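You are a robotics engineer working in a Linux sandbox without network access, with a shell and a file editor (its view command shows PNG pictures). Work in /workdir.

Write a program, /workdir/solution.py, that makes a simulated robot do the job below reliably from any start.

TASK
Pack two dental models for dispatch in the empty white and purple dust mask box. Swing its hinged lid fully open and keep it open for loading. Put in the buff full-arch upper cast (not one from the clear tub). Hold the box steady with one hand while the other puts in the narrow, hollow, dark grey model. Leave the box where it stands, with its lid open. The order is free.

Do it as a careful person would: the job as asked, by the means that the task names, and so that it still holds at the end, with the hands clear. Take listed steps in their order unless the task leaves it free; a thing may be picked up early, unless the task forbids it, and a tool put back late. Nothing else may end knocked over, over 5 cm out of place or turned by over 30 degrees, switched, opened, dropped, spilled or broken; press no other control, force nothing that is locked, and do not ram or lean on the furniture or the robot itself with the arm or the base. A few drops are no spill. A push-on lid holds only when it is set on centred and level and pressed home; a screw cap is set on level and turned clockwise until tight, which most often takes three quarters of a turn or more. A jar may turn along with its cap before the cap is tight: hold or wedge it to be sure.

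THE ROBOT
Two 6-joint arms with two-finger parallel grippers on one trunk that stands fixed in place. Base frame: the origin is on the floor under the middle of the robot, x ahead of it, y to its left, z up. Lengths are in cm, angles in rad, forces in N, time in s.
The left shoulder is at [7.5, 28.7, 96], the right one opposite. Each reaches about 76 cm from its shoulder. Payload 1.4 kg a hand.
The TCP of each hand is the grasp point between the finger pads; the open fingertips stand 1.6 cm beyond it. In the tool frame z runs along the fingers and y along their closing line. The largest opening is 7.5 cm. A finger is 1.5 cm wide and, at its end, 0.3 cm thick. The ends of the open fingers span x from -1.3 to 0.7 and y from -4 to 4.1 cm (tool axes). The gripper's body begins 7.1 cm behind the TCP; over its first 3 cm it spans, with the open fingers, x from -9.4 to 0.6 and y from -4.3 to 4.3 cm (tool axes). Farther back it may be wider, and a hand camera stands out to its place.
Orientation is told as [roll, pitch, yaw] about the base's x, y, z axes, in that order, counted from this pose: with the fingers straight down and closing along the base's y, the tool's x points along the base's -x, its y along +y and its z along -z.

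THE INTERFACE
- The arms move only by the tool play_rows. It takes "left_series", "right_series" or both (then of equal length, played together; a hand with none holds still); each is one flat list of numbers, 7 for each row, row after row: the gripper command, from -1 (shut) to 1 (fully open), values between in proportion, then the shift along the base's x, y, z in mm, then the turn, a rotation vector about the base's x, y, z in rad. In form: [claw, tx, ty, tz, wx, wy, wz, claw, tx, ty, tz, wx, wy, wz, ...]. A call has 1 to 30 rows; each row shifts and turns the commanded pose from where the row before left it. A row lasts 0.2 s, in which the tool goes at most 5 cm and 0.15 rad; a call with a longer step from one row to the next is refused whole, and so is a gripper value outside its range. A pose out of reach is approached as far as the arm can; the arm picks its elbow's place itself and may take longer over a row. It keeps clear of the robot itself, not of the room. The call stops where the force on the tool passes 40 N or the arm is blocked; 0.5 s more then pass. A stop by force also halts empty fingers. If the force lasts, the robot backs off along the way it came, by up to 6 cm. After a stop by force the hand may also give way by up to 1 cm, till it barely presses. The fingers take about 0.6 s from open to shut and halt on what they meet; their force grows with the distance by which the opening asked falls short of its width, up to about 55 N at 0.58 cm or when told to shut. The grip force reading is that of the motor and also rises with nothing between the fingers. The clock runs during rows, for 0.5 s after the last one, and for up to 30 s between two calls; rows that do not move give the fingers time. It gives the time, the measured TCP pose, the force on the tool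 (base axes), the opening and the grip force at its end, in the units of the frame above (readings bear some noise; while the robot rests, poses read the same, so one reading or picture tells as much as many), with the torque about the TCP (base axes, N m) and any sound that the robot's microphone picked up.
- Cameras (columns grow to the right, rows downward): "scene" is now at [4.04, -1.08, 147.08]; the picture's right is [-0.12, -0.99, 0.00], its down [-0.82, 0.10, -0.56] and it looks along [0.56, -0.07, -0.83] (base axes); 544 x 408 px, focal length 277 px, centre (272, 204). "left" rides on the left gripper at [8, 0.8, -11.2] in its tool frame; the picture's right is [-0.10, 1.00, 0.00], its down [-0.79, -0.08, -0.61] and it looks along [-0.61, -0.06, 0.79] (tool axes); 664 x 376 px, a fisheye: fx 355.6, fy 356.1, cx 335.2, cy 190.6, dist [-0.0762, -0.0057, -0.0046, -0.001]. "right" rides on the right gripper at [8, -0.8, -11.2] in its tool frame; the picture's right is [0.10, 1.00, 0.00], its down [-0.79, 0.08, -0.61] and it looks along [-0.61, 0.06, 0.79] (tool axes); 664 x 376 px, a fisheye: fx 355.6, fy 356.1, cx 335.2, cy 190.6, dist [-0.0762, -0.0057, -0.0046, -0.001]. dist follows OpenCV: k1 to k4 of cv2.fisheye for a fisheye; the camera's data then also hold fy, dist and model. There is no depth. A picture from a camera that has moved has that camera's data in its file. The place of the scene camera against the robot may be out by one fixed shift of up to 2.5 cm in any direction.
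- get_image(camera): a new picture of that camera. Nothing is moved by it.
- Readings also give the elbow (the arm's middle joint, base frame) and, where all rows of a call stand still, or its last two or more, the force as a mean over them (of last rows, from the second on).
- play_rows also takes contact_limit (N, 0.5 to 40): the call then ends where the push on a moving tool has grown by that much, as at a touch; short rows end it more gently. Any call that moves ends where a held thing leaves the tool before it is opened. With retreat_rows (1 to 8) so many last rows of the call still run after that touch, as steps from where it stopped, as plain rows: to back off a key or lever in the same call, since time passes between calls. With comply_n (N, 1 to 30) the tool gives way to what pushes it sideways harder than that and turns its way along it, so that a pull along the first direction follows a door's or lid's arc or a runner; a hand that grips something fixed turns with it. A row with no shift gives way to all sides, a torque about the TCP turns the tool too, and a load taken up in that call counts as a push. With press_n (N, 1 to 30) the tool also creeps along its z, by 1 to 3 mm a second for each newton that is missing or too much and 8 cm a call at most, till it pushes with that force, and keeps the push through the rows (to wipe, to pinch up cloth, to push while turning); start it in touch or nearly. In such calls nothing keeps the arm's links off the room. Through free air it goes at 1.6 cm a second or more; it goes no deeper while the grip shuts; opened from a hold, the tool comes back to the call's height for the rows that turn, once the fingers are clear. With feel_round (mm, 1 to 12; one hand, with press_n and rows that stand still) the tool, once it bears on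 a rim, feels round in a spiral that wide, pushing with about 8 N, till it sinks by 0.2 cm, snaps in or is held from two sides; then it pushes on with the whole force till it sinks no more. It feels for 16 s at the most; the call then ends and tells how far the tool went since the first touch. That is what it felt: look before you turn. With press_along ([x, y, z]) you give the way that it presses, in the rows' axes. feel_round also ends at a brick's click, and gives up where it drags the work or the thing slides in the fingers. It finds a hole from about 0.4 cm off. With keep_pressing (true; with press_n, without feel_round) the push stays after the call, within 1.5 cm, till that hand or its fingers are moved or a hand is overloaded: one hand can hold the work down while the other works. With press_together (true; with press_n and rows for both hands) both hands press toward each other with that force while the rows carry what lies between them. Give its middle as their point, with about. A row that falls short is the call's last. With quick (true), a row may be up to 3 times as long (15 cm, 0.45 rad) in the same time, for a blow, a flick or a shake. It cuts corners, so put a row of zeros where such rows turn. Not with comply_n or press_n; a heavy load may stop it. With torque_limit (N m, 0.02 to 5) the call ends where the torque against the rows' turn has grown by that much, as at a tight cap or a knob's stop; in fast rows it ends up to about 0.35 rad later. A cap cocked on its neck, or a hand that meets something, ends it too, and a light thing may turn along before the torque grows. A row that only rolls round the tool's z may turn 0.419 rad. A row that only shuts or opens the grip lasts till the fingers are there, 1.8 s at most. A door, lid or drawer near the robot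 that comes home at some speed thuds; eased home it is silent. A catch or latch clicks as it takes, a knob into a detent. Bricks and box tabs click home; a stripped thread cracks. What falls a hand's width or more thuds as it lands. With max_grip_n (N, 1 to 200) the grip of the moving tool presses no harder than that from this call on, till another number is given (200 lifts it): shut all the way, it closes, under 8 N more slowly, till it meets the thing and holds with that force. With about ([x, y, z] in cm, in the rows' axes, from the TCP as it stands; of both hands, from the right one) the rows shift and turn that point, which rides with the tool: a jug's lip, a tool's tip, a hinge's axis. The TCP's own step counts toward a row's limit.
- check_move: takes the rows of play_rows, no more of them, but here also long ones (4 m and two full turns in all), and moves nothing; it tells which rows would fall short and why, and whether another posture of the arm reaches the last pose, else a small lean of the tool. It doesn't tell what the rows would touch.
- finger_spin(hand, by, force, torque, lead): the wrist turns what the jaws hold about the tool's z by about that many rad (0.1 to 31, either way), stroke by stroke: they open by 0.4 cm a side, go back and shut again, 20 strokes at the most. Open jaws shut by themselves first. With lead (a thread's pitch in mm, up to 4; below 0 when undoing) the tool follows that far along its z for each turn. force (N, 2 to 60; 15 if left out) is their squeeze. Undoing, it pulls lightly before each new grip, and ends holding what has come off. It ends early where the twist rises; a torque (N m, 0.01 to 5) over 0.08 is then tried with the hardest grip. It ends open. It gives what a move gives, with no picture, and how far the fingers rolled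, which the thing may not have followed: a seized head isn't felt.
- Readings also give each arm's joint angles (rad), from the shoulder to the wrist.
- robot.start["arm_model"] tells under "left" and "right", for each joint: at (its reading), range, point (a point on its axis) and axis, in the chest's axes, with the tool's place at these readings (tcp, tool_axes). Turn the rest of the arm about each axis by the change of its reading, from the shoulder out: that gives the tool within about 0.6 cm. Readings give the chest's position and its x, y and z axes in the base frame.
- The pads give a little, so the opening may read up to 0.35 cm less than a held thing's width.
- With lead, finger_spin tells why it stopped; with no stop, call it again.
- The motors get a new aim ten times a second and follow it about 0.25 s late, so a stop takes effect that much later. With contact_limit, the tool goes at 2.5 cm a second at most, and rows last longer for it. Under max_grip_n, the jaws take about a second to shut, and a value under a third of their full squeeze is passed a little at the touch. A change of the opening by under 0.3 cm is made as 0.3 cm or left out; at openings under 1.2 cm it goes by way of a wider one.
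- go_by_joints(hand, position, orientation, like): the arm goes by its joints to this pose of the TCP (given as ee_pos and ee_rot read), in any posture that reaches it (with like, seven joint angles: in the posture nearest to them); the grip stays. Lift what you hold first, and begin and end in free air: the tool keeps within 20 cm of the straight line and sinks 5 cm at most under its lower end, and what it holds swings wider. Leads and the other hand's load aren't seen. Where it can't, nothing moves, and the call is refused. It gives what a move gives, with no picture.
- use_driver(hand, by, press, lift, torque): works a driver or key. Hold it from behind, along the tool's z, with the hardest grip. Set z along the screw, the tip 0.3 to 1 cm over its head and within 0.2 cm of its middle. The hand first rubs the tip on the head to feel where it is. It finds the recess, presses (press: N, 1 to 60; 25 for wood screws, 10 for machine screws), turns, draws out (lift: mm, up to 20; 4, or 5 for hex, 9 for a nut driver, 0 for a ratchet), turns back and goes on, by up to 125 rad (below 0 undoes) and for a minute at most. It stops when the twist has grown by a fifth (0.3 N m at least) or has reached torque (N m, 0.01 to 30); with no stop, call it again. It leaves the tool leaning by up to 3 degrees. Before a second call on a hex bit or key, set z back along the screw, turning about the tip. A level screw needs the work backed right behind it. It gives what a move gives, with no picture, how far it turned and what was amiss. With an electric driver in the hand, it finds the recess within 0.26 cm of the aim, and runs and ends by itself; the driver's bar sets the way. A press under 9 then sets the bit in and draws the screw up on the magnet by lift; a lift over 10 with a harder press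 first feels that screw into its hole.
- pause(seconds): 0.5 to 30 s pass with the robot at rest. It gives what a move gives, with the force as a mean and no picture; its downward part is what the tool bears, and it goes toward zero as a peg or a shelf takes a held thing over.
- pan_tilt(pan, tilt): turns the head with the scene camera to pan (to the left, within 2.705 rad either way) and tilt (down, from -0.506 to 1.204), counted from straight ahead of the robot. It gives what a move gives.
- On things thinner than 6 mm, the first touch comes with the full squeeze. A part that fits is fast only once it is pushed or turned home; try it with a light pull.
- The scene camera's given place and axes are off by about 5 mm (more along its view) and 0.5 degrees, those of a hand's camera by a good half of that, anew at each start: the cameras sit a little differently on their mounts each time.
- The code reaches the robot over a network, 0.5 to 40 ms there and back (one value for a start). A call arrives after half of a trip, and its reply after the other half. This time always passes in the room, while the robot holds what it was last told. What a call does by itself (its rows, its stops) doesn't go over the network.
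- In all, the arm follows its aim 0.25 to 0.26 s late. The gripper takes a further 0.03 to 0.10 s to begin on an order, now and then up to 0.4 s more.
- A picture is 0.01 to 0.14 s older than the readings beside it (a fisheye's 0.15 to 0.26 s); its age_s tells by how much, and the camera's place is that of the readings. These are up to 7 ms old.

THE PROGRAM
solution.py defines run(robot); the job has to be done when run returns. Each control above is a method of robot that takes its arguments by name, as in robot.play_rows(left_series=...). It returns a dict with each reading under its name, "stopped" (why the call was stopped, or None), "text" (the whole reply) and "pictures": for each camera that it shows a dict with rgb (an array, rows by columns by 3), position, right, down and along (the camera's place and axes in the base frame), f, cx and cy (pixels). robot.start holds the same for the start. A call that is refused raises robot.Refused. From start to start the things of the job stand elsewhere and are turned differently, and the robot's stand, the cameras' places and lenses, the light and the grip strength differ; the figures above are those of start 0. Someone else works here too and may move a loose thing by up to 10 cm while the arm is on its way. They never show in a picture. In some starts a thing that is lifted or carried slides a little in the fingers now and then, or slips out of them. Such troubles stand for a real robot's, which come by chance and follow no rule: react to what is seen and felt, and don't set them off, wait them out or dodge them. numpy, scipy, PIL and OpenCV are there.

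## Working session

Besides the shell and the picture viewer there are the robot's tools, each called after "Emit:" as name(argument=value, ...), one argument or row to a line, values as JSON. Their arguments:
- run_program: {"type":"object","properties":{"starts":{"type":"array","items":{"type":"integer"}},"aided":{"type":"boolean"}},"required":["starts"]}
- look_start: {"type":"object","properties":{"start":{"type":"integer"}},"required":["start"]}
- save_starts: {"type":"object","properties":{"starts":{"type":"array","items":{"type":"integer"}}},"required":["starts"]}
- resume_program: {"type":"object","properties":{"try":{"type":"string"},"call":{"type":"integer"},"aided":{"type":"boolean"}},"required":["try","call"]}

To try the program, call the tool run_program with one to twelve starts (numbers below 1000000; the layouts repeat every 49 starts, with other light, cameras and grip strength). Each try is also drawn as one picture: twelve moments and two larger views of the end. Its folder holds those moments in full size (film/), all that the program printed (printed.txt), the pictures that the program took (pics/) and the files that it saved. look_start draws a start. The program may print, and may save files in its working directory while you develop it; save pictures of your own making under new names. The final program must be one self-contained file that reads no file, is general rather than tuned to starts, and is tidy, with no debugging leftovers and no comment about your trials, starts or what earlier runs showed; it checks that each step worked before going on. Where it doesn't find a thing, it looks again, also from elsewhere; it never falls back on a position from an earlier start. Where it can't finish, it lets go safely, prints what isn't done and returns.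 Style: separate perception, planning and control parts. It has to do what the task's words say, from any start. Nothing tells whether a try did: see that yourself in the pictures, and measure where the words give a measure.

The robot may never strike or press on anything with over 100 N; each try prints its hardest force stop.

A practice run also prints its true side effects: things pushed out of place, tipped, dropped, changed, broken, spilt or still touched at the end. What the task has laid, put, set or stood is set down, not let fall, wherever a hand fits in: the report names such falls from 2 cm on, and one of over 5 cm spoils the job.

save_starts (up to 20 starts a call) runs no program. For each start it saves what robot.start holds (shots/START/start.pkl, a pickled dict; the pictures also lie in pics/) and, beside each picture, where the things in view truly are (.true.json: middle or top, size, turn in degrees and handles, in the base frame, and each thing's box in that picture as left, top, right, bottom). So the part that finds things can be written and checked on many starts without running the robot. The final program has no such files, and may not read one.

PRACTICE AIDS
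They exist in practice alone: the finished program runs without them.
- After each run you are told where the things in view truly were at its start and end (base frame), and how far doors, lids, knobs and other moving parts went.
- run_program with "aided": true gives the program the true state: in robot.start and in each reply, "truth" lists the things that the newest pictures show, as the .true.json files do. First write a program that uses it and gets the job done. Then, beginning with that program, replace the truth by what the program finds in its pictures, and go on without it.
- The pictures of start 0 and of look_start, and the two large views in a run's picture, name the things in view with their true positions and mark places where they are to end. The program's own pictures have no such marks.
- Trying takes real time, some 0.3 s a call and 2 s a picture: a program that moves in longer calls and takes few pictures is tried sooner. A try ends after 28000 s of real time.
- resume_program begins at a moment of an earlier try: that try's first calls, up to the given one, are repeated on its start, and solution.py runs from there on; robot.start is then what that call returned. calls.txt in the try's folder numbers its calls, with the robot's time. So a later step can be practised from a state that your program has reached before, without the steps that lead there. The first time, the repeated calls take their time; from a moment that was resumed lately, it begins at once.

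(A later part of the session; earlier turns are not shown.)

```bash
cd /workdir && ls && wc -l src/* dev/* && cat src/a_geom.py
```

```text
build.py
carve.py
crop.py
dev
dry.py
fits.pkl
fr.py
grid.py
hulls.pkl
kin0.py
lg.sh
lib.py
loft.py
loft_c.pkl
loft_m.pkl
mont.py
mounts.pkl
offs.pkl
pics
pu.py
runs
shots
snapm.py
solution.py
src
src_bak1
start0
t_b2.py
t_b3.py
t_fing.py
t_fit.py
t_h2.py
t_j.py
t_j2.py
t_j3.py
t_lid.py
t_lid2.py
t_m.py
t_mount.py
t_off.py
t_off2.py
t_off3.py
t_off4.py
t_p2.py
t_p3.py
t_plan.py
t_self.py
t_snap.py
t_th.py
t_top.py
tab.py
tex0.py
v
   364 src/a_geom.py
   452 src/b_see.py
   178 src/b_things.py
   577 src/c_plan.py
   125 src/d_control.py
   430 src/e_job.py
   105 dev/base.py
   108 dev/hooks.py
     1 dev/split.py
     1 dev/verb.py
    20 dev/x1.py
    15 dev/x2.py
    15 dev/x3.py
    28 dev/x4.py
    21 dev/x5.py
    22 dev/x6.py
    15 dev/x_joint.py
    18 dev/x_self.py
  2495 total
"""Pack two dental models into the dust mask box.

The lid lies flush on the box, so one hand backs the box while a finger of the other drags the
lid's edge up; a fingertip then swings the lid to its stop. The cast is set down inside, and the
dark model follows while the other hand pinches the box by its wall.

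Parts: geometry, perception, planning, control, and the job that joins them.
Lengths are in cm and angles in rad. A pose is a pair (position, rotation matrix).
"""
from dataclasses import dataclass, replace
from functools import cached_property, lru_cache, partial

import cv2
import numpy as np
from scipy import ndimage
from scipy.linalg import block_diag
from scipy.spatial import ConvexHull
from scipy.spatial.transform import Rotation

# =====================================================================================
# Geometry: the arms, the hand and the things of the job
# =====================================================================================

SIDES = ("left", "right")
OTHER = {"left": "right", "right": "left"}
JOINT_SIGN = {"left": -1.0, "right": 1.0}
SHOULDER = {"left": np.array([6.0, 30.0, 96.0]), "right": np.array([6.0, -30.0, 96.0])}
SHOULDER_OFFSET, UPPER_ARM, FOREARM, WRIST_LINK, FOREARM_BEND = 2.0, 26.4, 25.225, 7.4, 1.811
WRIST_IN_TOOL = np.array([-4.4, 0.0, -16.63])
JOINT_LOW = np.array([-2.583, -1.536, 0.035, -1.536, 0.035, -2.059])
JOINT_HIGH = np.array([3.019, 2.059, 3.054, 1.536, 3.107, 2.059])
FINGERS_DOWN = np.diag([-1.0, 1.0, -1.0])
TRUNK_FRONT, TRUNK_HALF_WIDTH, TRUNK_TOP = 15.5, 42.0, 108.0
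FULL_GAP = 7.5
TIP = np.array([-0.4, 0.0, 1.65])
LENS = np.array([8.0, 0.0, -11.2])
LENS_TILT = 0.657
UP = np.array([0.0, 0.0, 1.0])

# Sections through one finger: tool z, least and greatest tool x, thickness.
FINGER = np.array([[1.65, -1.1, 0.3, 0.35], [0.0, -2.6, 0.4, 0.7], [-2.0, -4.4, 0.55, 1.15],
                   [-4.0, -6.7, 0.7, 2.0], [-5.5, -9.6, 0.8, 2.7], [-7.2, -9.8, 0.9, 2.8]])

BENCH_Z = 74.0
HALF_LENGTH, HALF_WIDTH, RIM, CARD = 9.25, 4.6, 6.8, 0.13
LID_DEPTH = 2 * HALF_WIDTH
LID_STOP = np.radians(110)


def unit(v):
    v = np.asarray(v, float)
    return v / np.maximum(np.linalg.norm(v, axis=-1, keepdims=True), 1e-9)


def rotation(vector):
    """Matrices for rotation vectors of any leading shape."""
    vector = np.asarray(vector, float)
    return Rotation.from_rotvec(vector.reshape(-1, 3)).as_matrix().reshape(vector.shape + (3,))


def turn_between(first_axes, second_axes):
    return Rotation.from_matrix(second_axes @ transposed(first_axes)).as_rotvec()


def about(axis, angle):
    """Matrices that turn by the given angles about coordinate axis 0, 1 or 2."""
    angle = np.asarray(angle, float)
    matrix = np.zeros(angle.shape + (3, 3))
    i, j = (axis + 1) % 3, (axis + 2) % 3
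    matrix[..., axis, axis] = 1
    matrix[..., i, i] = matrix[..., j, j] = np.cos(angle)
    matrix[..., j, i] = np.sin(angle)
    matrix[..., i, j] = -np.sin(angle)
    return matrix


def turned(matrix, vector):
    return (matrix @ np.asarray(vector, float)[..., None])[..., 0]


def transposed(matrix):
    return np.swapaxes(matrix, -1, -2)


def compose(outer, inner):
    return outer[0] + turned(outer[1], inner[0]), outer[1] @ inner[1]


def inverse(pose):
    back = transposed(pose[1])
    return -turned(back, pose[0]), back


def carried(pose, points):
    """Points given in the frame of a pose (or of many poses), seen from outside it."""
    return points @ transposed(pose[1]).astype(points.dtype) + pose[0][..., None, :].astype(points.dtype)


def tip_of(pose):
    return pose[0] + turned(pose[1], TIP)


def wrapped(angle):
    return (angle + np.pi) % (2 * np.pi) - np.pi


def tool_axes(heading, lean, sway, roll):
    """Tool axes that lean outward along a heading, sway to its side and roll about the fingers."""
    return about(2, heading) @ about(1, -np.asarray(lean)) @ about(0, sway) @ FINGERS_DOWN @ about(2, roll)


def joints_for(side, pose):
    """Joint angles for tool poses, or as near as the arm gets, and how many cm it could still stretch."""
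    position, axes = pose
    sign = JOINT_SIGN[side]
    wrist = position + axes @ WRIST_IN_TOOL - SHOULDER[side]
    heading = np.arctan2(wrist[..., 1], wrist[..., 0])
    cos, sin = np.cos(heading)[..., None], np.sin(heading)[..., None]
    outward = axes[..., 0, :] * cos + axes[..., 1, :] * sin
    across = axes[..., 1, :] * cos - axes[..., 0, :] * sin
    pitch = np.arctan2(axes[..., 2, 2], outward[..., 2])
    out = np.hypot(wrist[..., 0], wrist[..., 1]) - SHOULDER_OFFSET - WRIST_LINK * np.cos(pitch)
    up = wrist[..., 2] - WRIST_LINK * np.sin(pitch)
    spare, slope = UPPER_ARM + FOREARM - np.hypot(out, up), np.arctan2(up, out)
    span = UPPER_ARM + FOREARM - np.maximum(spare, 0.2)
    excess = UPPER_ARM ** 2 - FOREARM ** 2
    at_shoulder = np.arccos(np.clip((span ** 2 + excess) / (2 * UPPER_ARM * span), -1, 1))
    at_wrist = np.arccos(np.clip((span ** 2 - excess) / (2 * FOREARM * span), -1, 1))
    lift = np.pi / 2 - slope - at_shoulder
    elbow = FOREARM_BEND - lift - slope + at_wrist
    joints = np.stack([sign * heading, lift, elbow, np.pi / 2 - lift - elbow - pitch,
                       np.pi / 2 - sign * np.arcsin(np.clip(across[..., 2], -1, 1)),
                       sign * np.arctan2(across[..., 0], across[..., 1])], -1)
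    return joints, spare


def arm_chain(side, joints):
    """The tool pose at these joint angles, and the points and directions along the arm."""
    q = np.moveaxis(np.asarray(joints, float), -1, 0)
    sign = JOINT_SIGN[side]
    plane = about(2, sign * q[0])
    outward, across = plane[..., 0], plane[..., 1]

    def rising(angle):
        return outward * np.cos(angle)[..., None] + UP * np.sin(angle)[..., None]

    pitch = np.pi / 2 - q[1] - q[2] - q[3]
    elbow = SHOULDER[side] + SHOULDER_OFFSET * outward + UPPER_ARM * rising(np.pi / 2 - q[1])
    knuckle = elbow + FOREARM * rising(FOREARM_BEND - q[1] - q[2])
    wrist = knuckle + WRIST_LINK * rising(pitch)
    axes = tool_axes(sign * q[0], pitch + np.pi / 2, -sign * (q[4] - np.pi / 2), sign * q[5])
    links = dict(elbow=elbow, knuckle=knuckle, wrist=wrist, across=across, back=rising(pitch + np.pi / 2))
    return (wrist - axes @ WRIST_IN_TOOL, axes), links


def pose_at(side, joints):
    return arm_chain(side, joints)[0]


def jacobian(side, joints):
    """How the TCP shifts and turns with each joint."""
    (place, axes), (places, turns) = pose_at(side, joints), pose_at(side, joints + 1e-4 * np.eye(6))
    return 1e4 * np.hstack([places - place, turn_between(axes, turns)]).T


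ARM_RADII = np.array([4.2, 4.2, 4.4, 4.4, 4.2, 4.2, 4.0, 4.0])


def arm_balls(link):
    """Centres of the balls (of ARM_RADII) that cover the wrist motors and the forearm."""
    wrist, knuckle, elbow = link["wrist"], link["knuckle"], link["elbow"]
    return np.stack([wrist + 4 * link["back"], wrist + 7.5 * link["back"],
                     knuckle + 3.5 * link["across"], knuckle - 3.5 * link["across"],
                     (wrist + knuckle) / 2 + 2 * link["back"]]
                    + [knuckle + share * (elbow - knuckle) for share in (0.25, 0.5, 0.75)], -2)


def finger_section(z):
    return [np.interp(-z, -FINGER[:, 0], FINGER[:, k]) for k in (1, 2, 3)]


def outline(low, high, z, spacing):
    """Points round a rectangle in a plane of constant z, corners included."""
    xs, ys = (np.linspace(a, b, int(np.ceil((b - a) / spacing)) + 1) for a, b in zip(low, high))
    return [(x, y, z) for x in xs for y in ys if x in xs[[0, -1]] or y in ys[[0, -1]]]


@dataclass(frozen=True)
class Cloud:
    """Balls in the frame of a tool or thing; those of no radius are points on its surface."""
    centres: np.ndarray
    radii: np.ndarray

    @staticmethod
    def of(balls):
        balls = np.array(balls, np.float32)
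        return Cloud(balls[:, :3], balls[:, 3])

    def part(self, keep):
        return Cloud(self.centres[keep], self.radii[keep])

    def joined(self, points):
        return Cloud(np.vstack([self.centres, np.float32(points)]), np.pad(self.radii, (0, len(points))))


@lru_cache(maxsize=None)
def hand_cloud(gap, spacing=0.9):
    """The hand's surface, padded more the farther it lies from the fingertips."""
    points = []
    for z in np.linspace(FINGER[0, 0], FINGER[-2, 0], int(7.2 / spacing) + 1):
        low, high, thick = finger_section(z)
        step = spacing * (1.0 if z > -2 else 1.5)
        if gap < 0.5:
            points += outline((low, -thick - gap / 2), (high, thick + gap / 2), z, step)
        else:
            finger = outline((low, gap / 2), (high, gap / 2 + thick), z, step)
            points += finger + [(x, -y, z) for x, y, z in finger]
    for z in (-7.2, -9.4):
        points += outline((-9.5, -4.4), (0.7, 4.4), z, 1.7 * spacing)
    balls = [(*point, 0.04 * max(-point[2], 0)) for point in points]
    balls += [(x, 0, -8.6, 1.8) for x in (-7.5, -4.4, -1.3)] + [(-8, 0, -10.5, 2.6)]
    balls += [(-4.4, 0, z, 3.8) for z in (-11, -13.5, -16, -18.5)]
    balls += [(x, 0, -13, 1.4) for x in np.arange(-1, 7, 1.5)]
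    balls += [(8.3, y, -12.5, 2.3) for y in (-0.8, 0.8)]
    return Cloud.of(balls)


@lru_cache(maxsize=None)
def hand_bulk(gap):
    """A few large balls that cover the hand."""
    finger = [(-0.8, 0.6, 1.3), (-1.7, -1.8, 2.3), (-1.4, -4.6, 2.5), (-5, -4.8, 2.8)]
    return Cloud.of([(x, sign * (gap / 2 + 0.3), z, radius) for x, z, radius in finger for sign in (-1, 1)]
                    + [(x, y, -8, 3.1) for x in (-7.4, -1.6) for y in (-2.2, 2.2)]
                    + [(-4.4, 0, -12.5, 3.6), (-4.4, 0, -17, 3.6), (2.5, 0, -13, 1.8), (5.5, 0, -13, 1.8),
                       (8.3, 0, -12.5, 2.7)])


def arm_bulk(side, joints, gap):
    """The centres and radii of large balls round an arm and its hand."""
    pose, link = arm_chain(side, joints)
    hand = hand_bulk(gap)
    return np.concatenate([carried(pose, hand.centres), arm_balls(link)], -2), np.concatenate([hand.radii, ARM_RADII])


def coordinates(pose, points):
    """The x, y and z of points carried by many poses, each as an array of poses by points."""
    position, axes = pose
    moved = (np.float32(axes).reshape(-1, 3) @ np.float32(points).T).reshape(len(position), 3, -1)
    moved += np.float32(position)[..., None]
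    return moved[:, 0], moved[:, 1], moved[:, 2]


def corner_distance(*beyond):
    """Signed distance to a solid, from how far a point lies beyond each of its perpendicular faces."""
    return np.sqrt(sum(np.maximum(part, 0) ** 2 for part in beyond)) + np.minimum(np.maximum.reduce(beyond), 0)


class Field:
    """Signed distances to a solid, kept on a grid that leaves room all round it."""

    def __init__(self, solid, corner, step):
        outside, inside = (ndimage.distance_transform_edt(part) for part in (~solid, solid))
        self.values = np.float32(step * np.where(solid, 0.5 - inside, outside - 0.5))
        self.corner, self.step = corner, step

    def __call__(self, *point):
        cells = (np.clip((value - float(low)) / self.step + 0.5, 0, count - 1).astype(np.intp)
                 for value, low, count in zip(point, self.corner, self.values.shape))
        return self.values[tuple(cells)]


class Shape:
    """A dental model as outlines stacked on one another, with the pairs of places where it can be gripped.

    Its frame lies in its middle, with z up as it usually stands.
    """
    MIDDLE = 1.3

    def __init__(self, name, levels, outlines, grips, gap):
        self.name, self.gap = name, gap
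        outlines = np.array(outlines, float)
        heights = np.broadcast_to(np.array(levels)[:, None, None], outlines.shape[:2] + (1,))
        self.corners = np.concatenate([outlines, heights - self.MIDDLE], -1)
        halves = (self.corners + np.roll(self.corners, 1, axis=1)) / 2
        self.skin = np.concatenate([self.corners, halves]).reshape(-1, 3)
        self.grips = np.array(grips, float) - [0, 0, self.MIDDLE]
        self.field = self._field()
        self.rests = self._rests()

    def _field(self, step=0.2, reach=7.0):
        count = int(2 * reach / step) + 1
        solid = np.zeros((count,) * 3, np.uint8)
        levels = self.corners[:, 0, 2]
        for layer, z in zip(solid, np.linspace(-reach, reach, count)):
            if levels[0] - step / 2 <= z <= levels[-1] + step / 2:
                ring = np.apply_along_axis(lambda values: np.interp(z, levels, values), 0, self.corners[..., :2])
                cv2.fillPoly(layer, [np.round((ring + reach) / step).astype(np.int32)], 1)
        return Field(solid.T > 0, [-reach] * 3, step)

    def _rests(self):
        """The ways it can lie on a level top, as poses over that top; the usual one comes first."""
        faces = ConvexHull(self.skin).equations
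        downs = []
        for face in faces[np.argsort(-faces[:, 3])]:
            if (-face[3] * faces[:, :3] @ face[:3] + faces[:, 3]).max() < 0.03:
                if all(face[:3] @ down < 0.9 for down in downs + [-UP]):
                    downs.append(face[:3])
        turns = [Rotation.align_vectors([-UP], [down])[0].as_matrix() for down in [-UP] + downs]
        return [(-UP * (self.skin @ turn[2]).min(), turn) for turn in turns]


CAST = Shape("buff cast", (0, 1.5, 2.7), [
    [(-1.0, 2.9), (0.7, 2.4), (1.7, 1.6), (2.6, 0.1), (3.0, -1.8), (2.75, -3.0), (2.2, -2.8),
     (1.4, -1.6), (0.2, -1.7), (-1.0, -2.4), (-1.8, -2.1), (-2.8, -0.8), (-2.6, 0.6), (-2.0, 1.8)],
    [(-0.6, 2.2), (0.7, 2.1), (1.7, 1.55), (2.5, 0.2), (3.1, -1.4), (3.0, -2.85), (2.2, -2.9),
     (1.5, -1.7), (0.1, -1.4), (-1.1, -2.0), (-2.0, -1.9), (-2.6, -1.3), (-2.3, 0.2), (-1.6, 1.6)],
    [(-0.4, 1.5), (0.4, 1.2), (1.4, 0.7), (2.15, 0.0), (2.7, -1.6), (3.1, -2.9), (2.65, -3.0),
     (2.2, -1.1), (0.4, 0.0), (-1.2, -1.1), (-1.8, -1.5), (-2.0, -1.4), (-1.6, 0.1), (-1.0, 1.2)]],
    grips=[[(-2.7, -0.9, 1.3), (2.5, 0.3, 1.3)], [(-2.3, -1.55, 1.3), (2.1, 1.0, 1.3)],
           [(-1.8, -2.1, 1.3), (1.6, 1.65, 1.3)], [(0.0, 0.6, 0.0), (0.0, 0.6, 2.7)]], gap=FULL_GAP)

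MODEL = Shape("dark model", (0, 1.2, 2.85), [
    [(-0.55, 3.35), (1.05, 3.25), (0.9, 1.4), (0.85, 0.6), (0.9, -0.45),
     (1.4, -3.2), (0.1, -3.5), (-1.0, -1.3), (-1.4, 0.6), (-1.1, 2.5)],
    [(-1.0, 3.7), (1.35, 3.6), (1.1, 1.9), (1.0, 0.9), (1.2, -0.4),
     (1.8, -3.1), (0.0, -3.3), (-1.2, -1.2), (-1.5, 0.6), (-1.3, 2.6)],
    [(0.1, 4.0), (1.6, 3.2), (0.8, 2.05), (0.95, 0.6), (1.4, -0.6),
     (2.1, -2.6), (0.8, -3.1), (0.1, -1.7), (-0.6, 0.3), (-0.9, 2.7)]],
    grips=[[(-1.45, 0.4, 1.5), (1.05, 0.7, 1.5)], [(-1.3, 2.5, 1.5), (1.15, 2.45, 1.5)],
           [(-0.7, -2.05, 1.5), (1.5, -1.4, 1.5)], [(0.0, 0.5, 0.0), (0.0, 0.5, 2.85)]], gap=5.0)


@dataclass(frozen=True)
class Box:
    """The box on the bench. Its frame: x along it, y from the lid's free edge to the hinge, z up."""
    x: float
    y: float
    yaw: float
    lid: float = 0.0

    @property
    def pose(self):
        return np.array([self.x, self.y, BENCH_Z]), about(2, self.yaw)

    @property
    def middle(self):
        return np.array([self.x, self.y, BENCH_Z + RIM / 2])


def lid_pose(angle):
    """The lid in the box's frame. Its own y runs from -LID_DEPTH to the hinge, its z out of its top."""
    angle = np.asarray(angle, float)
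    return np.broadcast_to([0.0, HALF_WIDTH, RIM], angle.shape + (3,)), about(0, -angle)


def walls_distance(x, y, z):
    """Distance to the box's walls, in the box's frame."""
    ring = corner_distance(np.abs(x) - (HALF_LENGTH - CARD / 2), np.abs(y) - (HALF_WIDTH - CARD / 2))
    return corner_distance(np.abs(ring) - CARD / 2, z - RIM)


def lid_distance(x, y, z):
    """Distance to the lid, in the lid's frame."""
    return corner_distance(np.abs(x) - HALF_LENGTH, np.abs(y + HALF_WIDTH) - HALF_WIDTH, np.abs(z - CARD / 2) - CARD / 2)
```

```bash
cd /workdir && cat src/b_see.py
```

```text
# =====================================================================================
# Perception
# =====================================================================================

@dataclass(frozen=True)
class Offset:
    """How a tool or the head camera truly lies against its reading: a shift, and a turn about its origin."""
    shift: np.ndarray
    turn: np.ndarray

    def true(self, read):
        return read[0] + self.shift, rotation(self.turn) @ read[1]


NO_OFFSET = Offset(np.zeros(3), np.zeros(3))


class Bias:
    """How far an arm's joints truly stand from their readings: overall, and round the posture last measured.

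    Before any measurement the biases may be large, but only such as leave the fingertips near their reading.
    """
    MOUNT_PLAY = np.diag([0.12] * 3 + [0.005] * 3) ** 2

    def __init__(self, side):
        self.side = side
        spots = np.array([(x, -JOINT_SIGN[side] * y, z) for x in (25, 45) for y in (10, 30) for z in (80, 100)], float)
        slopes = np.array([jacobian(side, joints)[:3] for joints in joints_for(side, (spots, np.array([FINGERS_DOWN] * 8)))[0]])
        self.covariance = np.linalg.inv(np.eye(6) / 0.06 ** 2 + (transposed(slopes) @ slopes).mean(0) / 0.35 ** 2)
        self.local_play = 0.04 * self.covariance + np.eye(6) * 0.005 ** 2
        self.overall = self.local = np.zeros(6)

    @staticmethod
    def _offset(read, true):
        return Offset(true[0] - read[0], turn_between(read[1], true[1]))

    def offset(self, view):
        return self._offset(view.tool, pose_at(self.side, view.joints + self.local))

    def expect(self, view):
        """The tool's offset in a view by the overall bias, and its covariance."""
        slope = jacobian(self.side, view.joints + self.overall)
        return (self._offset(view.tool, pose_at(self.side, view.joints + self.overall)),
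                slope @ (self.covariance + self.local_play) @ slope.T + self.MOUNT_PLAY)

    def take_in(self, view, sighting):
        """A Kalman step, from a sighting that was fitted with expect as its prior."""
        expected, doubt = self.expect(view)
        gain = np.linalg.solve(doubt, jacobian(self.side, view.joints + self.overall)).T
        surprise = gain @ np.concatenate([sighting.offset.shift - expected.shift, sighting.offset.turn - expected.turn])
        self.local = self.overall + (self.covariance + self.local_play) @ surprise
        self.overall = self.overall + self.covariance @ surprise
        self.covariance = self.covariance - self.covariance @ gain @ (doubt - sighting.doubt) @ gain.T @ self.covariance


class View:
    """One picture with its camera. A hand's camera also knows the tool's pose and joints as read, and its gap.

    own marks the pixels that the robot itself covers; arms are balls round those that may be in the way.
    """

    def __init__(self, picture, arms=(), tool=None, joints=None, gap=FULL_GAP, mount=np.zeros(3)):
        self.pose = (np.asarray(picture["position"], float) + (0 if tool is None else tool[1] @ mount),
                     np.stack([unit(picture[k]) for k in ("right", "down", "along")], 1))
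        self.focal = np.array([picture["f"], picture.get("fy", picture["f"])], float)
        self.bend = np.asarray(picture["dist"], float) if picture.get("model") == "fisheye" else None
        self.centre = np.array([picture["cx"], picture["cy"]], float) - 0.5
        self.tool, self.joints, self.gap = tool, joints, gap
        self.rgb = np.asarray(picture["rgb"])
        self.shape = self.rgb.shape[:2]
        self.own = self._own_hand() if tool is not None else np.zeros(self.shape, bool)
        for centres, radii in arms:
            self.own |= self._behind(centres, radii)
        self._measure_colours()

    def _measure_colours(self):
        """Lightness, redness and blueness as logarithms against the bright, plain surroundings."""
        smooth = cv2.GaussianBlur(self.rgb.astype(np.float32), (0, 0), 0.7 if self.bend is None else 1.0)
        logs = np.log(smooth + 6)
        value = smooth.mean(2)
        plain = ~self.own & (value > np.percentile(value[~self.own], 45)) & (value < 240)
        if not plain.any():
            plain = ~self.own
        red, blue, light = logs[..., 0] - logs[..., 1], logs[..., 2] - logs[..., 1], np.log(value + 6)
        self.red, self.blue, self.light = (c - np.median(c[plain]) for c in (red, blue, light))
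        self.purple = np.clip(np.minimum(self.blue, 3 * (self.red + 0.12)) / 0.45, 0, 1)
        self.dark = ndimage.binary_opening((self.light < -0.85) & (self.blue < 0.22), iterations=1)

    def _own_hand(self):
        """The pixels that the camera's own hand covers, and those outside the lens's circle."""
        mask = np.zeros(self.shape, np.uint8)
        pieces = [np.array(outline((-9.5, -4.4), (0.9, 4.4), -7.0, 1) + outline((-9.5, -4.4), (0.9, 4.4), -10, 1))]
        for sign in (-1, 1):
            rings = [np.array(outline((low, self.gap / 2), (high, self.gap / 2 + thick), z, 1)) * [1, sign, 1]
                     for z, low, high, thick in FINGER]
            pieces += [np.vstack(pair) for pair in zip(rings, rings[1:])]
        for piece in pieces:
            pixels = self.pixels(carried(self.tool, piece))
            cv2.fillConvexPoly(mask, cv2.convexHull(np.round(pixels).astype(np.int32)), 1)
        rows, columns = np.indices(self.shape)
        rim = np.hypot(columns - self.centre[0], rows - self.centre[1]) > 0.9 * self.focal[0]
        return (cv2.dilate(mask, np.ones((11, 11), np.uint8)) > 0) | rim

    def _behind(self, centres, radii):
        """The pixels that a set of balls covers."""
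        rows, columns = np.indices(self.shape)[:, ::2, ::2]
        toward = centres - self.pose[0]
        grazing = np.sqrt(np.maximum((toward ** 2).sum(1) - radii ** 2, 1))
        covered = (self.rays(np.stack([columns, rows], -1)) @ toward.T > grazing).any(-1)
        return covered.repeat(2, 0).repeat(2, 1)[:self.shape[0], :self.shape[1]]

    def camera(self, offset=NO_OFFSET):
        """The camera's pose once the offset of what carries it is allowed for."""
        if self.tool is None:
            return offset.true(self.pose)
        return compose(offset.true(self.tool), compose(inverse(self.tool), self.pose))

    def pixels(self, points, camera=None):
        position, axes = camera or self.pose
        local = (points - position) @ axes
        if self.bend is None:
            flat = local[..., :2] / np.maximum(local[..., 2:], 1e-3)
        else:
            radius = np.hypot(local[..., 0], local[..., 1]) + 1e-9
            angle = np.arctan2(radius, local[..., 2])
            flat = local[..., :2] * (angle * self._stretch(np.minimum(angle, 1.2)) / radius)[..., None]
        return flat * self.focal + self.centre

    def rays(self, pixels, camera=None):
        flat = (np.asarray(pixels, float) - self.centre) / self.focal
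        if self.bend is None:
            local = unit(np.concatenate([flat, np.ones_like(flat[..., :1])], -1))
        else:
            angle = bent = np.linalg.norm(flat, axis=-1, keepdims=True) + 1e-9
            for _ in range(6):
                angle = bent / self._stretch(np.minimum(angle, 1.2))
            local = np.concatenate([flat / bent * np.sin(angle), np.cos(angle)], -1)
        return local @ (camera or self.pose)[1].T

    def _stretch(self, angle):
        square = angle * angle
        k = self.bend
        return 1 + square * (k[0] + square * (k[1] + square * (k[2] + square * k[3])))

    def on_level(self, pixels, height, camera=None):
        """Where the rays through these pixels meet a level plane."""
        position = (camera or self.pose)[0]
        rays = self.rays(pixels, camera)
        return position + rays * ((height - position[2]) / np.minimum(rays[..., 2], -0.02))[..., None]

    def sample(self, image, pixels, outside=0.0):
        """An image's values at pixel positions of any leading shape."""
        flat = np.clip(pixels.reshape(-1, 2), -9, 9999).astype(np.float32)
        count = len(flat)
        flat = np.concatenate([flat, np.zeros((512 - count % 512, 2), np.float32)]).reshape(-1, 512, 2)
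        values = cv2.remap(np.asarray(image, np.float32), flat, None, cv2.INTER_LINEAR,
                           borderMode=cv2.BORDER_CONSTANT, borderValue=(outside,) * 4)
        return values.reshape((-1,) + image.shape[2:])[:count].reshape(pixels.shape[:-1] + image.shape[2:])


# The outline of a finger as its own camera sees it: tool x, y beyond the pad, z.
FINGER_OUTLINE = np.array([[0.6, 1.9, -4.0], [0.55, 1.57, -3.0], [0.5, 1.2, -2.0], [0.45, 0.89, -1.0], [0.4, 0.72, 0.0],
                           [0.33, 0.58, 1.0], [0.3, 0.48, 1.5], [0.3, 0.3, 1.72], [0.2, 0.12, 1.7], [-0.5, 0.0, 1.55],
                           [-1.35, 0.0, 0.35], [-2.25, 0.0, -1.2]])


def mount_shift(view):
    """How far a hand's camera sits from its told place (tool axes), judged by the open fingers' outline."""
    knots = np.arange(len(FINGER_OUTLINE))
    line = np.stack([np.interp(np.arange(0, knots[-1], 0.2), knots, column) for column in FINGER_OUTLINE.T], 1)
    rng = np.random.default_rng(0)
    shifts = rng.normal(size=(1500, 3)) * 0.3
    for reach in (5, 4, 3, 2.5, 2, 2, 2):
        score = -0.5 * (shifts ** 2).sum(1)
        for sign in (-1, 1):
            points = (line + [0, view.gap / 2, 0]) * [1, sign, 1]
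            pixels = view.pixels(carried(view.tool, points - shifts[:, None]))
            tangent = unit(np.gradient(pixels, axis=1))
            outward = reach * sign * np.stack([-tangent[..., 1], tangent[..., 0]], -1)
            outward *= np.sign(((pixels - pixels.mean(1, keepdims=True)) * outward).sum())
            contrast = view.sample(view.light, pixels + outward) - view.sample(view.light, pixels - outward)
            score += np.clip(contrast, -0.2, 1.2).sum(1)
        best = shifts[np.argsort(-score)[:30]]
        shifts = np.vstack([best, best.repeat(10, 0) + rng.normal(size=(300, 3)) * 0.015 * reach])
    return best[:10].mean(0)


# ---------------------------------------------------------------- the box

def wall_wave(x):
    """Height of the purple wave along the foot of the long walls."""
    return 1.72 - 0.34 * np.sin(1.5 * np.pi * (x / HALF_LENGTH + 1))


def lid_wave(x):
    """Depth of the purple wave along the lid's free edge."""
    return 2.8 - 0.47 * np.sin(1.5 * np.pi * (x / HALF_LENGTH + 1))


def box_surface(origin, rays, lid):
    """For rays in the box's frame: how far off they meet it, on which face (0: none), and if on purple."""
    reach = np.full(rays.shape[:-1], np.inf)
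    face = np.zeros(rays.shape[:-1], int)
    purple = np.zeros(rays.shape[:-1], bool)
    to_lid = inverse(lid_pose(lid))
    body = (origin, rays, (-HALF_LENGTH, -HALF_WIDTH, 0), (HALF_LENGTH, HALF_WIDTH, RIM))
    cover = (to_lid[0] + to_lid[1] @ origin, rays @ to_lid[1].T, (-HALF_LENGTH, -LID_DEPTH, 0), (HALF_LENGTH, 0, CARD))
    number = 0
    for is_lid, (start, along, low, high) in enumerate((body, cover)):
        for axis in range(3):
            for upper in (0, 1):
                number += 1
                if not is_lid and axis == 2 and upper:
                    continue
                step = along[..., axis]
                distance = ((high if upper else low)[axis] - start[axis]) / np.where(np.abs(step) < 1e-9, 1e-9, step)
                point = start + along * distance[..., None]
                hit = (distance > 0) & (distance < reach)
                for other in {0, 1, 2} - {axis}:
                    hit &= (point[..., other] >= low[other]) & (point[..., other] <= high[other])
                outer = (step < 0) == bool(upper)
                if is_lid:
                    inked = (axis == 2 and bool(upper)) & (point[..., 1] + LID_DEPTH < lid_wave(point[..., 0]))
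                else:
                    inked = (axis == 0) | ((axis == 1) & (point[..., 2] < wall_wave(point[..., 0])))
                reach[hit], face[hit], purple[hit] = distance[hit], number, (inked & outer)[hit]
    return reach, face, purple


@lru_cache(maxsize=None)
def box_edges(spacing):
    """Points along the box's edges and printed lines, a point further along each, and which lie on the lid."""
    lines = []

    def add(function, length, on_lid=False):
        count = max(2, int(length / spacing))
        for share in (np.arange(count) + 0.5) / count:
            lines.append((*function(2 * share - 1), *function(2 * share - 0.998), on_lid))

    for sign in (-1, 1):
        for z in (0, RIM):
            add(lambda t: (t * HALF_LENGTH, sign * HALF_WIDTH, z), 2 * HALF_LENGTH)
            add(lambda t: (sign * HALF_LENGTH, t * HALF_WIDTH, z), 2 * HALF_WIDTH)
        for end in (-1, 1):
            add(lambda t: (end * HALF_LENGTH, sign * HALF_WIDTH, RIM * (t + 1) / 2), RIM)
        add(lambda t: (t * HALF_LENGTH, sign * HALF_WIDTH, wall_wave(t * HALF_LENGTH)), 2 * HALF_LENGTH)
        add(lambda t: (sign * HALF_LENGTH, HALF_WIDTH * (t - 1), CARD), LID_DEPTH, True)
        add(lambda t: (t * HALF_LENGTH, HALF_WIDTH * (sign - 1), CARD), 2 * HALF_LENGTH, True)
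    add(lambda t: (t * HALF_LENGTH, lid_wave(t * HALF_LENGTH) - LID_DEPTH, CARD), 2 * HALF_LENGTH, True)
    lines = np.array(lines, float)
    return lines[:, :3], lines[:, 3:6], lines[:, 6] > 0


@dataclass(frozen=True)
class Sighting:
    """The box as one camera saw it, that camera's offset with its covariance, and how well the picture bore it out."""
    box: Box
    offset: Offset
    doubt: np.ndarray
    support: float
    share: float


class BoxFitter:
    """Lays the box's edges onto a picture. The state is x, y, yaw, lid, offset shift, offset turn."""

    def __init__(self, view):
        self.view = view
        self.edges = box_edges(0.45 if view.tool is not None else 0.6)
        blocked = view.own | ndimage.binary_dilation(view.dark, iterations=2 if view.tool is None else 4)
        self.layers = np.dstack([view.light, 1.5 * view.red, 1.5 * view.blue, view.purple])
        self.free = (~blocked).astype(np.float32)

    @staticmethod
    def _join(box, offset):
        return np.concatenate([[box.x, box.y, box.yaw, box.lid], offset.shift, offset.turn])

    @staticmethod
    def _split(state):
        return Box(*state[:4]), Offset(state[4:7], state[7:])

    def _locate(self, state):
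        """The edge points in the box's frame, the camera in that frame, and the points' pixels."""
        box, offset = self._split(state)
        camera = compose(inverse(box.pose), self.view.camera(offset))
        points, ahead, on_lid = self.edges
        both = np.stack([points, ahead])
        both[:, on_lid] = carried(lid_pose(box.lid), both[:, on_lid])
        return both[0], camera, self.view.pixels(both, camera)

    def _profiles(self, state, span):
        """For each edge point in sight: how its pixel moves with the state, and the contrast across it."""
        view = self.view
        points, camera, (pixels, ahead) = self._locate(state)
        tangent = unit(ahead - pixels)
        normal = np.stack([-tangent[:, 1], tangent[:, 0]], 1)
        aside = 1.0 if view.tool is None else 1.8
        probes = np.stack([pixels, pixels - aside * normal, pixels + aside * normal])
        reach, face, purple = box_surface(camera[0], view.rays(probes, camera), state[3])
        distance = np.linalg.norm(points - camera[0], axis=1)
        ink = purple[2].astype(float) - purple[1]
        seen = (reach[0] > distance - 0.35) & ((face[1] != face[2]) | (ink != 0))
        seen &= view.sample(self.free, pixels) > (0.5 if span < 8 else -1)
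        seen &= (np.abs(pixels - view.centre) < view.centre + span / 2).all(1)
        moves = np.stack([((self._locate(state + 1e-3 * step)[2][0] - pixels) * normal).sum(1) * 1e3
                          for step in np.eye(len(state))], 1)[seen]
        across = np.arange(-span - 1, span + 2)
        along = np.array([-1.0, 0, 1]) * (1 if view.tool is None else 2.5)
        grid = (pixels[seen, None, None] + across[:, None, None] * normal[seen, None, None]
                + along[:, None] * tangent[seen, None, None])
        colours = view.sample(self.layers, grid).mean(2)
        free = view.sample(self.free, grid).min(2) > 0.99
        free = free[:, 2:] & free[:, :-2]
        change = colours[:, 2:] - colours[:, :-2]
        plain = np.linalg.norm(change[..., :3], axis=-1)
        inked = np.maximum(change[..., 3] * ink[seen, None], 0)
        faint = 0.06 if view.tool is None else 0.03
        plain, inked = plain ** 2 / (plain ** 2 + faint ** 2), inked / (inked + 0.12)
        is_ink = (ink[seen] != 0)[:, None]
        response = np.where(is_ink, 0.35 * plain + 1.25 * inked, 0.8 * plain * (np.abs(change[..., 3]) < 0.15))
        steep = np.where(is_ink, np.abs(change[..., 3]), 0) + np.linalg.norm(change[..., :3], axis=-1)
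        return moves, response * free, steep * free, free, is_ink[:, 0], pixels[seen]

    def _search(self, state, prior, whiten, span, scale, rng):
        """A wide search over small motions of all the edges at once."""
        moves, response, _, free, _, _ = self._profiles(state, span)
        if len(moves) < 10:
            return state
        response = np.where(free, response, 0.2)
        rows = np.arange(len(moves))
        steps = scale * rng.normal(size=(3000, len(state))) @ np.linalg.inv(whiten).T
        steps[0] = 0
        for blur in (span / 7, span / 11, span / 18, span / 30):
            table = ndimage.maximum_filter1d(response, 1 + 2 * int(blur / 2), axis=1)
            table = np.pad(ndimage.gaussian_filter1d(table, max(blur / 2, 0.7), axis=1), ((0, 0), (1, 1)), constant_values=0.1)
            for _ in range(2):
                columns = np.clip(np.round(steps @ moves.T).astype(int) + span + 1, 0, 2 * span + 2)
                score = table[rows, columns].sum(1) - 0.8 * (((state + steps - prior) @ whiten.T) ** 2).sum(1)
                best = steps[np.argsort(-score)[:60]]
                picks = rng.integers(0, len(best), (3, 700))
                steps = np.vstack([best, best[picks[0]] + 0.55 * (best[picks[1]] - best[picks[2]])])
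        return state + best[0]

    def _polish(self, state, prior, whiten, span):
        """One weighted least-squares step onto the nearest strong edges."""
        moves, response, steep, free, is_ink, _ = self._profiles(state, span)
        information = whiten.T @ whiten
        if len(moves) < 10:
            return state, information, 0.0, 0.0
        across = np.arange(-span, span + 1)
        rows = np.arange(len(moves))
        peak = np.argmax(response * np.sqrt(steep) * np.exp(-(across / span) ** 2), 1).clip(1, 2 * span - 1)
        before, at, after = (steep[rows, peak + k] for k in (-1, 0, 1))
        shift = across[peak] + np.clip((after - before) / np.maximum(2 * (2 * at - before - after), 1e-6), -0.5, 0.5)
        strength = response[rows, peak] * (free[rows, peak - 1] & free[rows, peak + 1])
        step = np.zeros(len(state))
        for width in (span, span / 2, span / 3, span / 3):
            weight = 0.15 * strength ** 2 / (1 + ((shift - moves @ step) / width) ** 2) ** 2
            total = information + moves.T @ (moves * weight[:, None])
            step = np.linalg.solve(total, moves.T @ (weight * shift) + information @ (prior - state))
        agreeing = strength * (np.abs(shift - moves @ step) < 1.3)
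        return state + step, total, agreeing.sum(), agreeing.sum() / np.where(is_ink, 1.3, 0.7).sum()

    def fit(self, box, spread, offset, doubt=1e-8 * np.eye(6), tries=2):
        """The best sighting near a guess: a box with the spreads of its place, yaw and lid, an offset with its covariance."""
        prior = self._join(box, offset)
        whiten = np.linalg.inv(np.linalg.cholesky(block_diag(np.diag(np.square([spread[0], *spread])), doubt)))
        rng = np.random.default_rng(0)
        spans = (56, 24, 10) if self.view.tool is not None else (10,)
        best = None
        for attempt in range(tries + 1):
            state = prior
            for span in spans if attempt else spans[-1:]:
                state = self._search(state, prior, whiten, span, 1.2 * span / spans[0], rng)
            for span in (5, 4, 3, 3):
                state, information, support, share = self._polish(state, prior, whiten, span)
            merit = support * share - ((whiten @ (state - prior)) ** 2).sum()
            if best is None or merit > best[0]:
                best = merit, Sighting(*self._split(state), np.linalg.inv(information)[4:, 4:], support, share)
        return best[1]

    def evidence(self, box, offset):
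        """How much of the box's edges stands out in the picture, less a share for all that should."""
        _, response, _, free, _, pixels = self._profiles(self._join(box, offset), 4)
        gain = response[:, 3:6].max(1) - 0.5 * response[:, [0, 1, 7, 8]].mean(1) - 0.3
        overlap = np.exp(-((pixels[:, None] - pixels) ** 2).sum(-1) / 6).sum(1)
        return float((gain / overlap)[free[:, 4]].sum())


def ink_match(view, box, offset, span):
    """Slide the box's purple print over the picture: how well it matches at best, and the box there."""
    camera = view.camera(offset)
    middle = np.round(view.pixels(box.middle + 2 * UP, camera)).astype(int)
    half = int(16 * view.focal[0] / np.linalg.norm(box.middle - camera[0]))
    steps = np.arange(-half, half + 1)
    grid = np.stack(np.meshgrid(steps, steps), -1) + middle
    local = compose(inverse(box.pose), camera)
    _, face, purple = box_surface(local[0], view.rays(grid, local), box.lid)
    ink = cv2.GaussianBlur(purple.astype(np.float32), (0, 0), 1.2)
    near = cv2.dilate((face > 0).astype(np.float32), np.ones((13, 13), np.uint8))
    steps = np.arange(-half - span, half + span + 1)
    seen = view.sample(cv2.GaussianBlur(view.purple, (0, 0), 0.9), np.stack(np.meshgrid(steps, steps), -1) + middle)
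    match = 2 * cv2.matchTemplate(seen, ink, cv2.TM_CCORR)
    match /= cv2.matchTemplate(seen ** 2, near, cv2.TM_CCORR) + (ink ** 2).sum() + 5
    _, score, _, corner = cv2.minMaxLoc(match)
    height = box.middle[2] + 2
    shift = view.on_level(middle + np.array(corner) - span, height, camera) - view.on_level(middle, height, camera)
    return score, replace(box, x=box.x + shift[0], y=box.y + shift[1])


def search_box(view, offset, lids, yaws=np.arange(0, 2 * np.pi, np.pi / 18)):
    """Look for the box all over a picture of the head camera, with its lid near one of the given angles."""
    camera = view.camera(offset)
    mass = cv2.GaussianBlur(ndimage.minimum_filter(view.purple * (view.light > -1.9), 2) ** 2, (0, 0), 7)
    rows, columns = np.indices(view.shape)
    spots = view.on_level(np.stack([columns, rows], -1), BENCH_Z + RIM / 2, camera)
    mass[np.hypot(spots[..., 0] - 55, spots[..., 1]) > 45] = 0
    x, y, _ = spots[np.unravel_index(np.argmax(mass), mass.shape)]
    guesses = [ink_match(view, Box(x, y, yaw, lid), offset, 36) for yaw in yaws for lid in lids]
    guesses = sorted(guesses, key=lambda guess: -guess[0])[:6]
    fitter = BoxFitter(view)
    found = []
    for _, guess in guesses:
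        guess = ink_match(view, guess, offset, 6)[1]
        sighting = fitter.fit(guess, (0.8, 0.1, 0.25 if len(lids) > 1 else 0.02), offset, tries=1)
        found.append((ink_match(view, sighting.box, offset, 1)[0] + sighting.share, sighting))
    merit, sighting = max(found, key=lambda pair: pair[0])
    return sighting if merit > 0.9 else None


def track_box(view, offset, box):
    """Find the box again in a picture of the head camera, with its lid at any angle."""
    fitter = BoxFitter(view)
    lids = np.linspace(0, LID_STOP, 12)
    sightings = [fitter.fit(replace(box, lid=lid), (0.7, 0.08, 0.08), offset, tries=1) for lid in lids]
    best = max(sightings, key=lambda sighting: fitter.evidence(sighting.box, offset))
    return best if best.share > 0.55 and ink_match(view, best.box, offset, 1)[0] > 0.5 else None


def align_hands(views, priors, box):
    """A sighting for each hand of the one box, either way round, that fits both hands' pictures best."""
    fitters = {side: BoxFitter(view) for side, view in views.items()}
    results = []
    for turn in (0.0, np.pi):
        guess = replace(box, yaw=wrapped(box.yaw + turn))
        alone = [fitter.fit(guess, (1.4, 0.05, 0.002), *priors[side], 4) for side, fitter in fitters.items()]
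        weights = [(sighting.support * sighting.share) ** 2 + 1 for sighting in alone]
        guess = Box(*np.average([(s.box.x, s.box.y, s.box.yaw) for s in alone], 0, weights))
        both = {side: fitter.fit(guess, (0.01, 0.001, 0.002), *priors[side], 6) for side, fitter in fitters.items()}
        results.append((sum(sighting.support * sighting.share for sighting in both.values()), both))
    return max(results, key=lambda result: result[0])[1]
```

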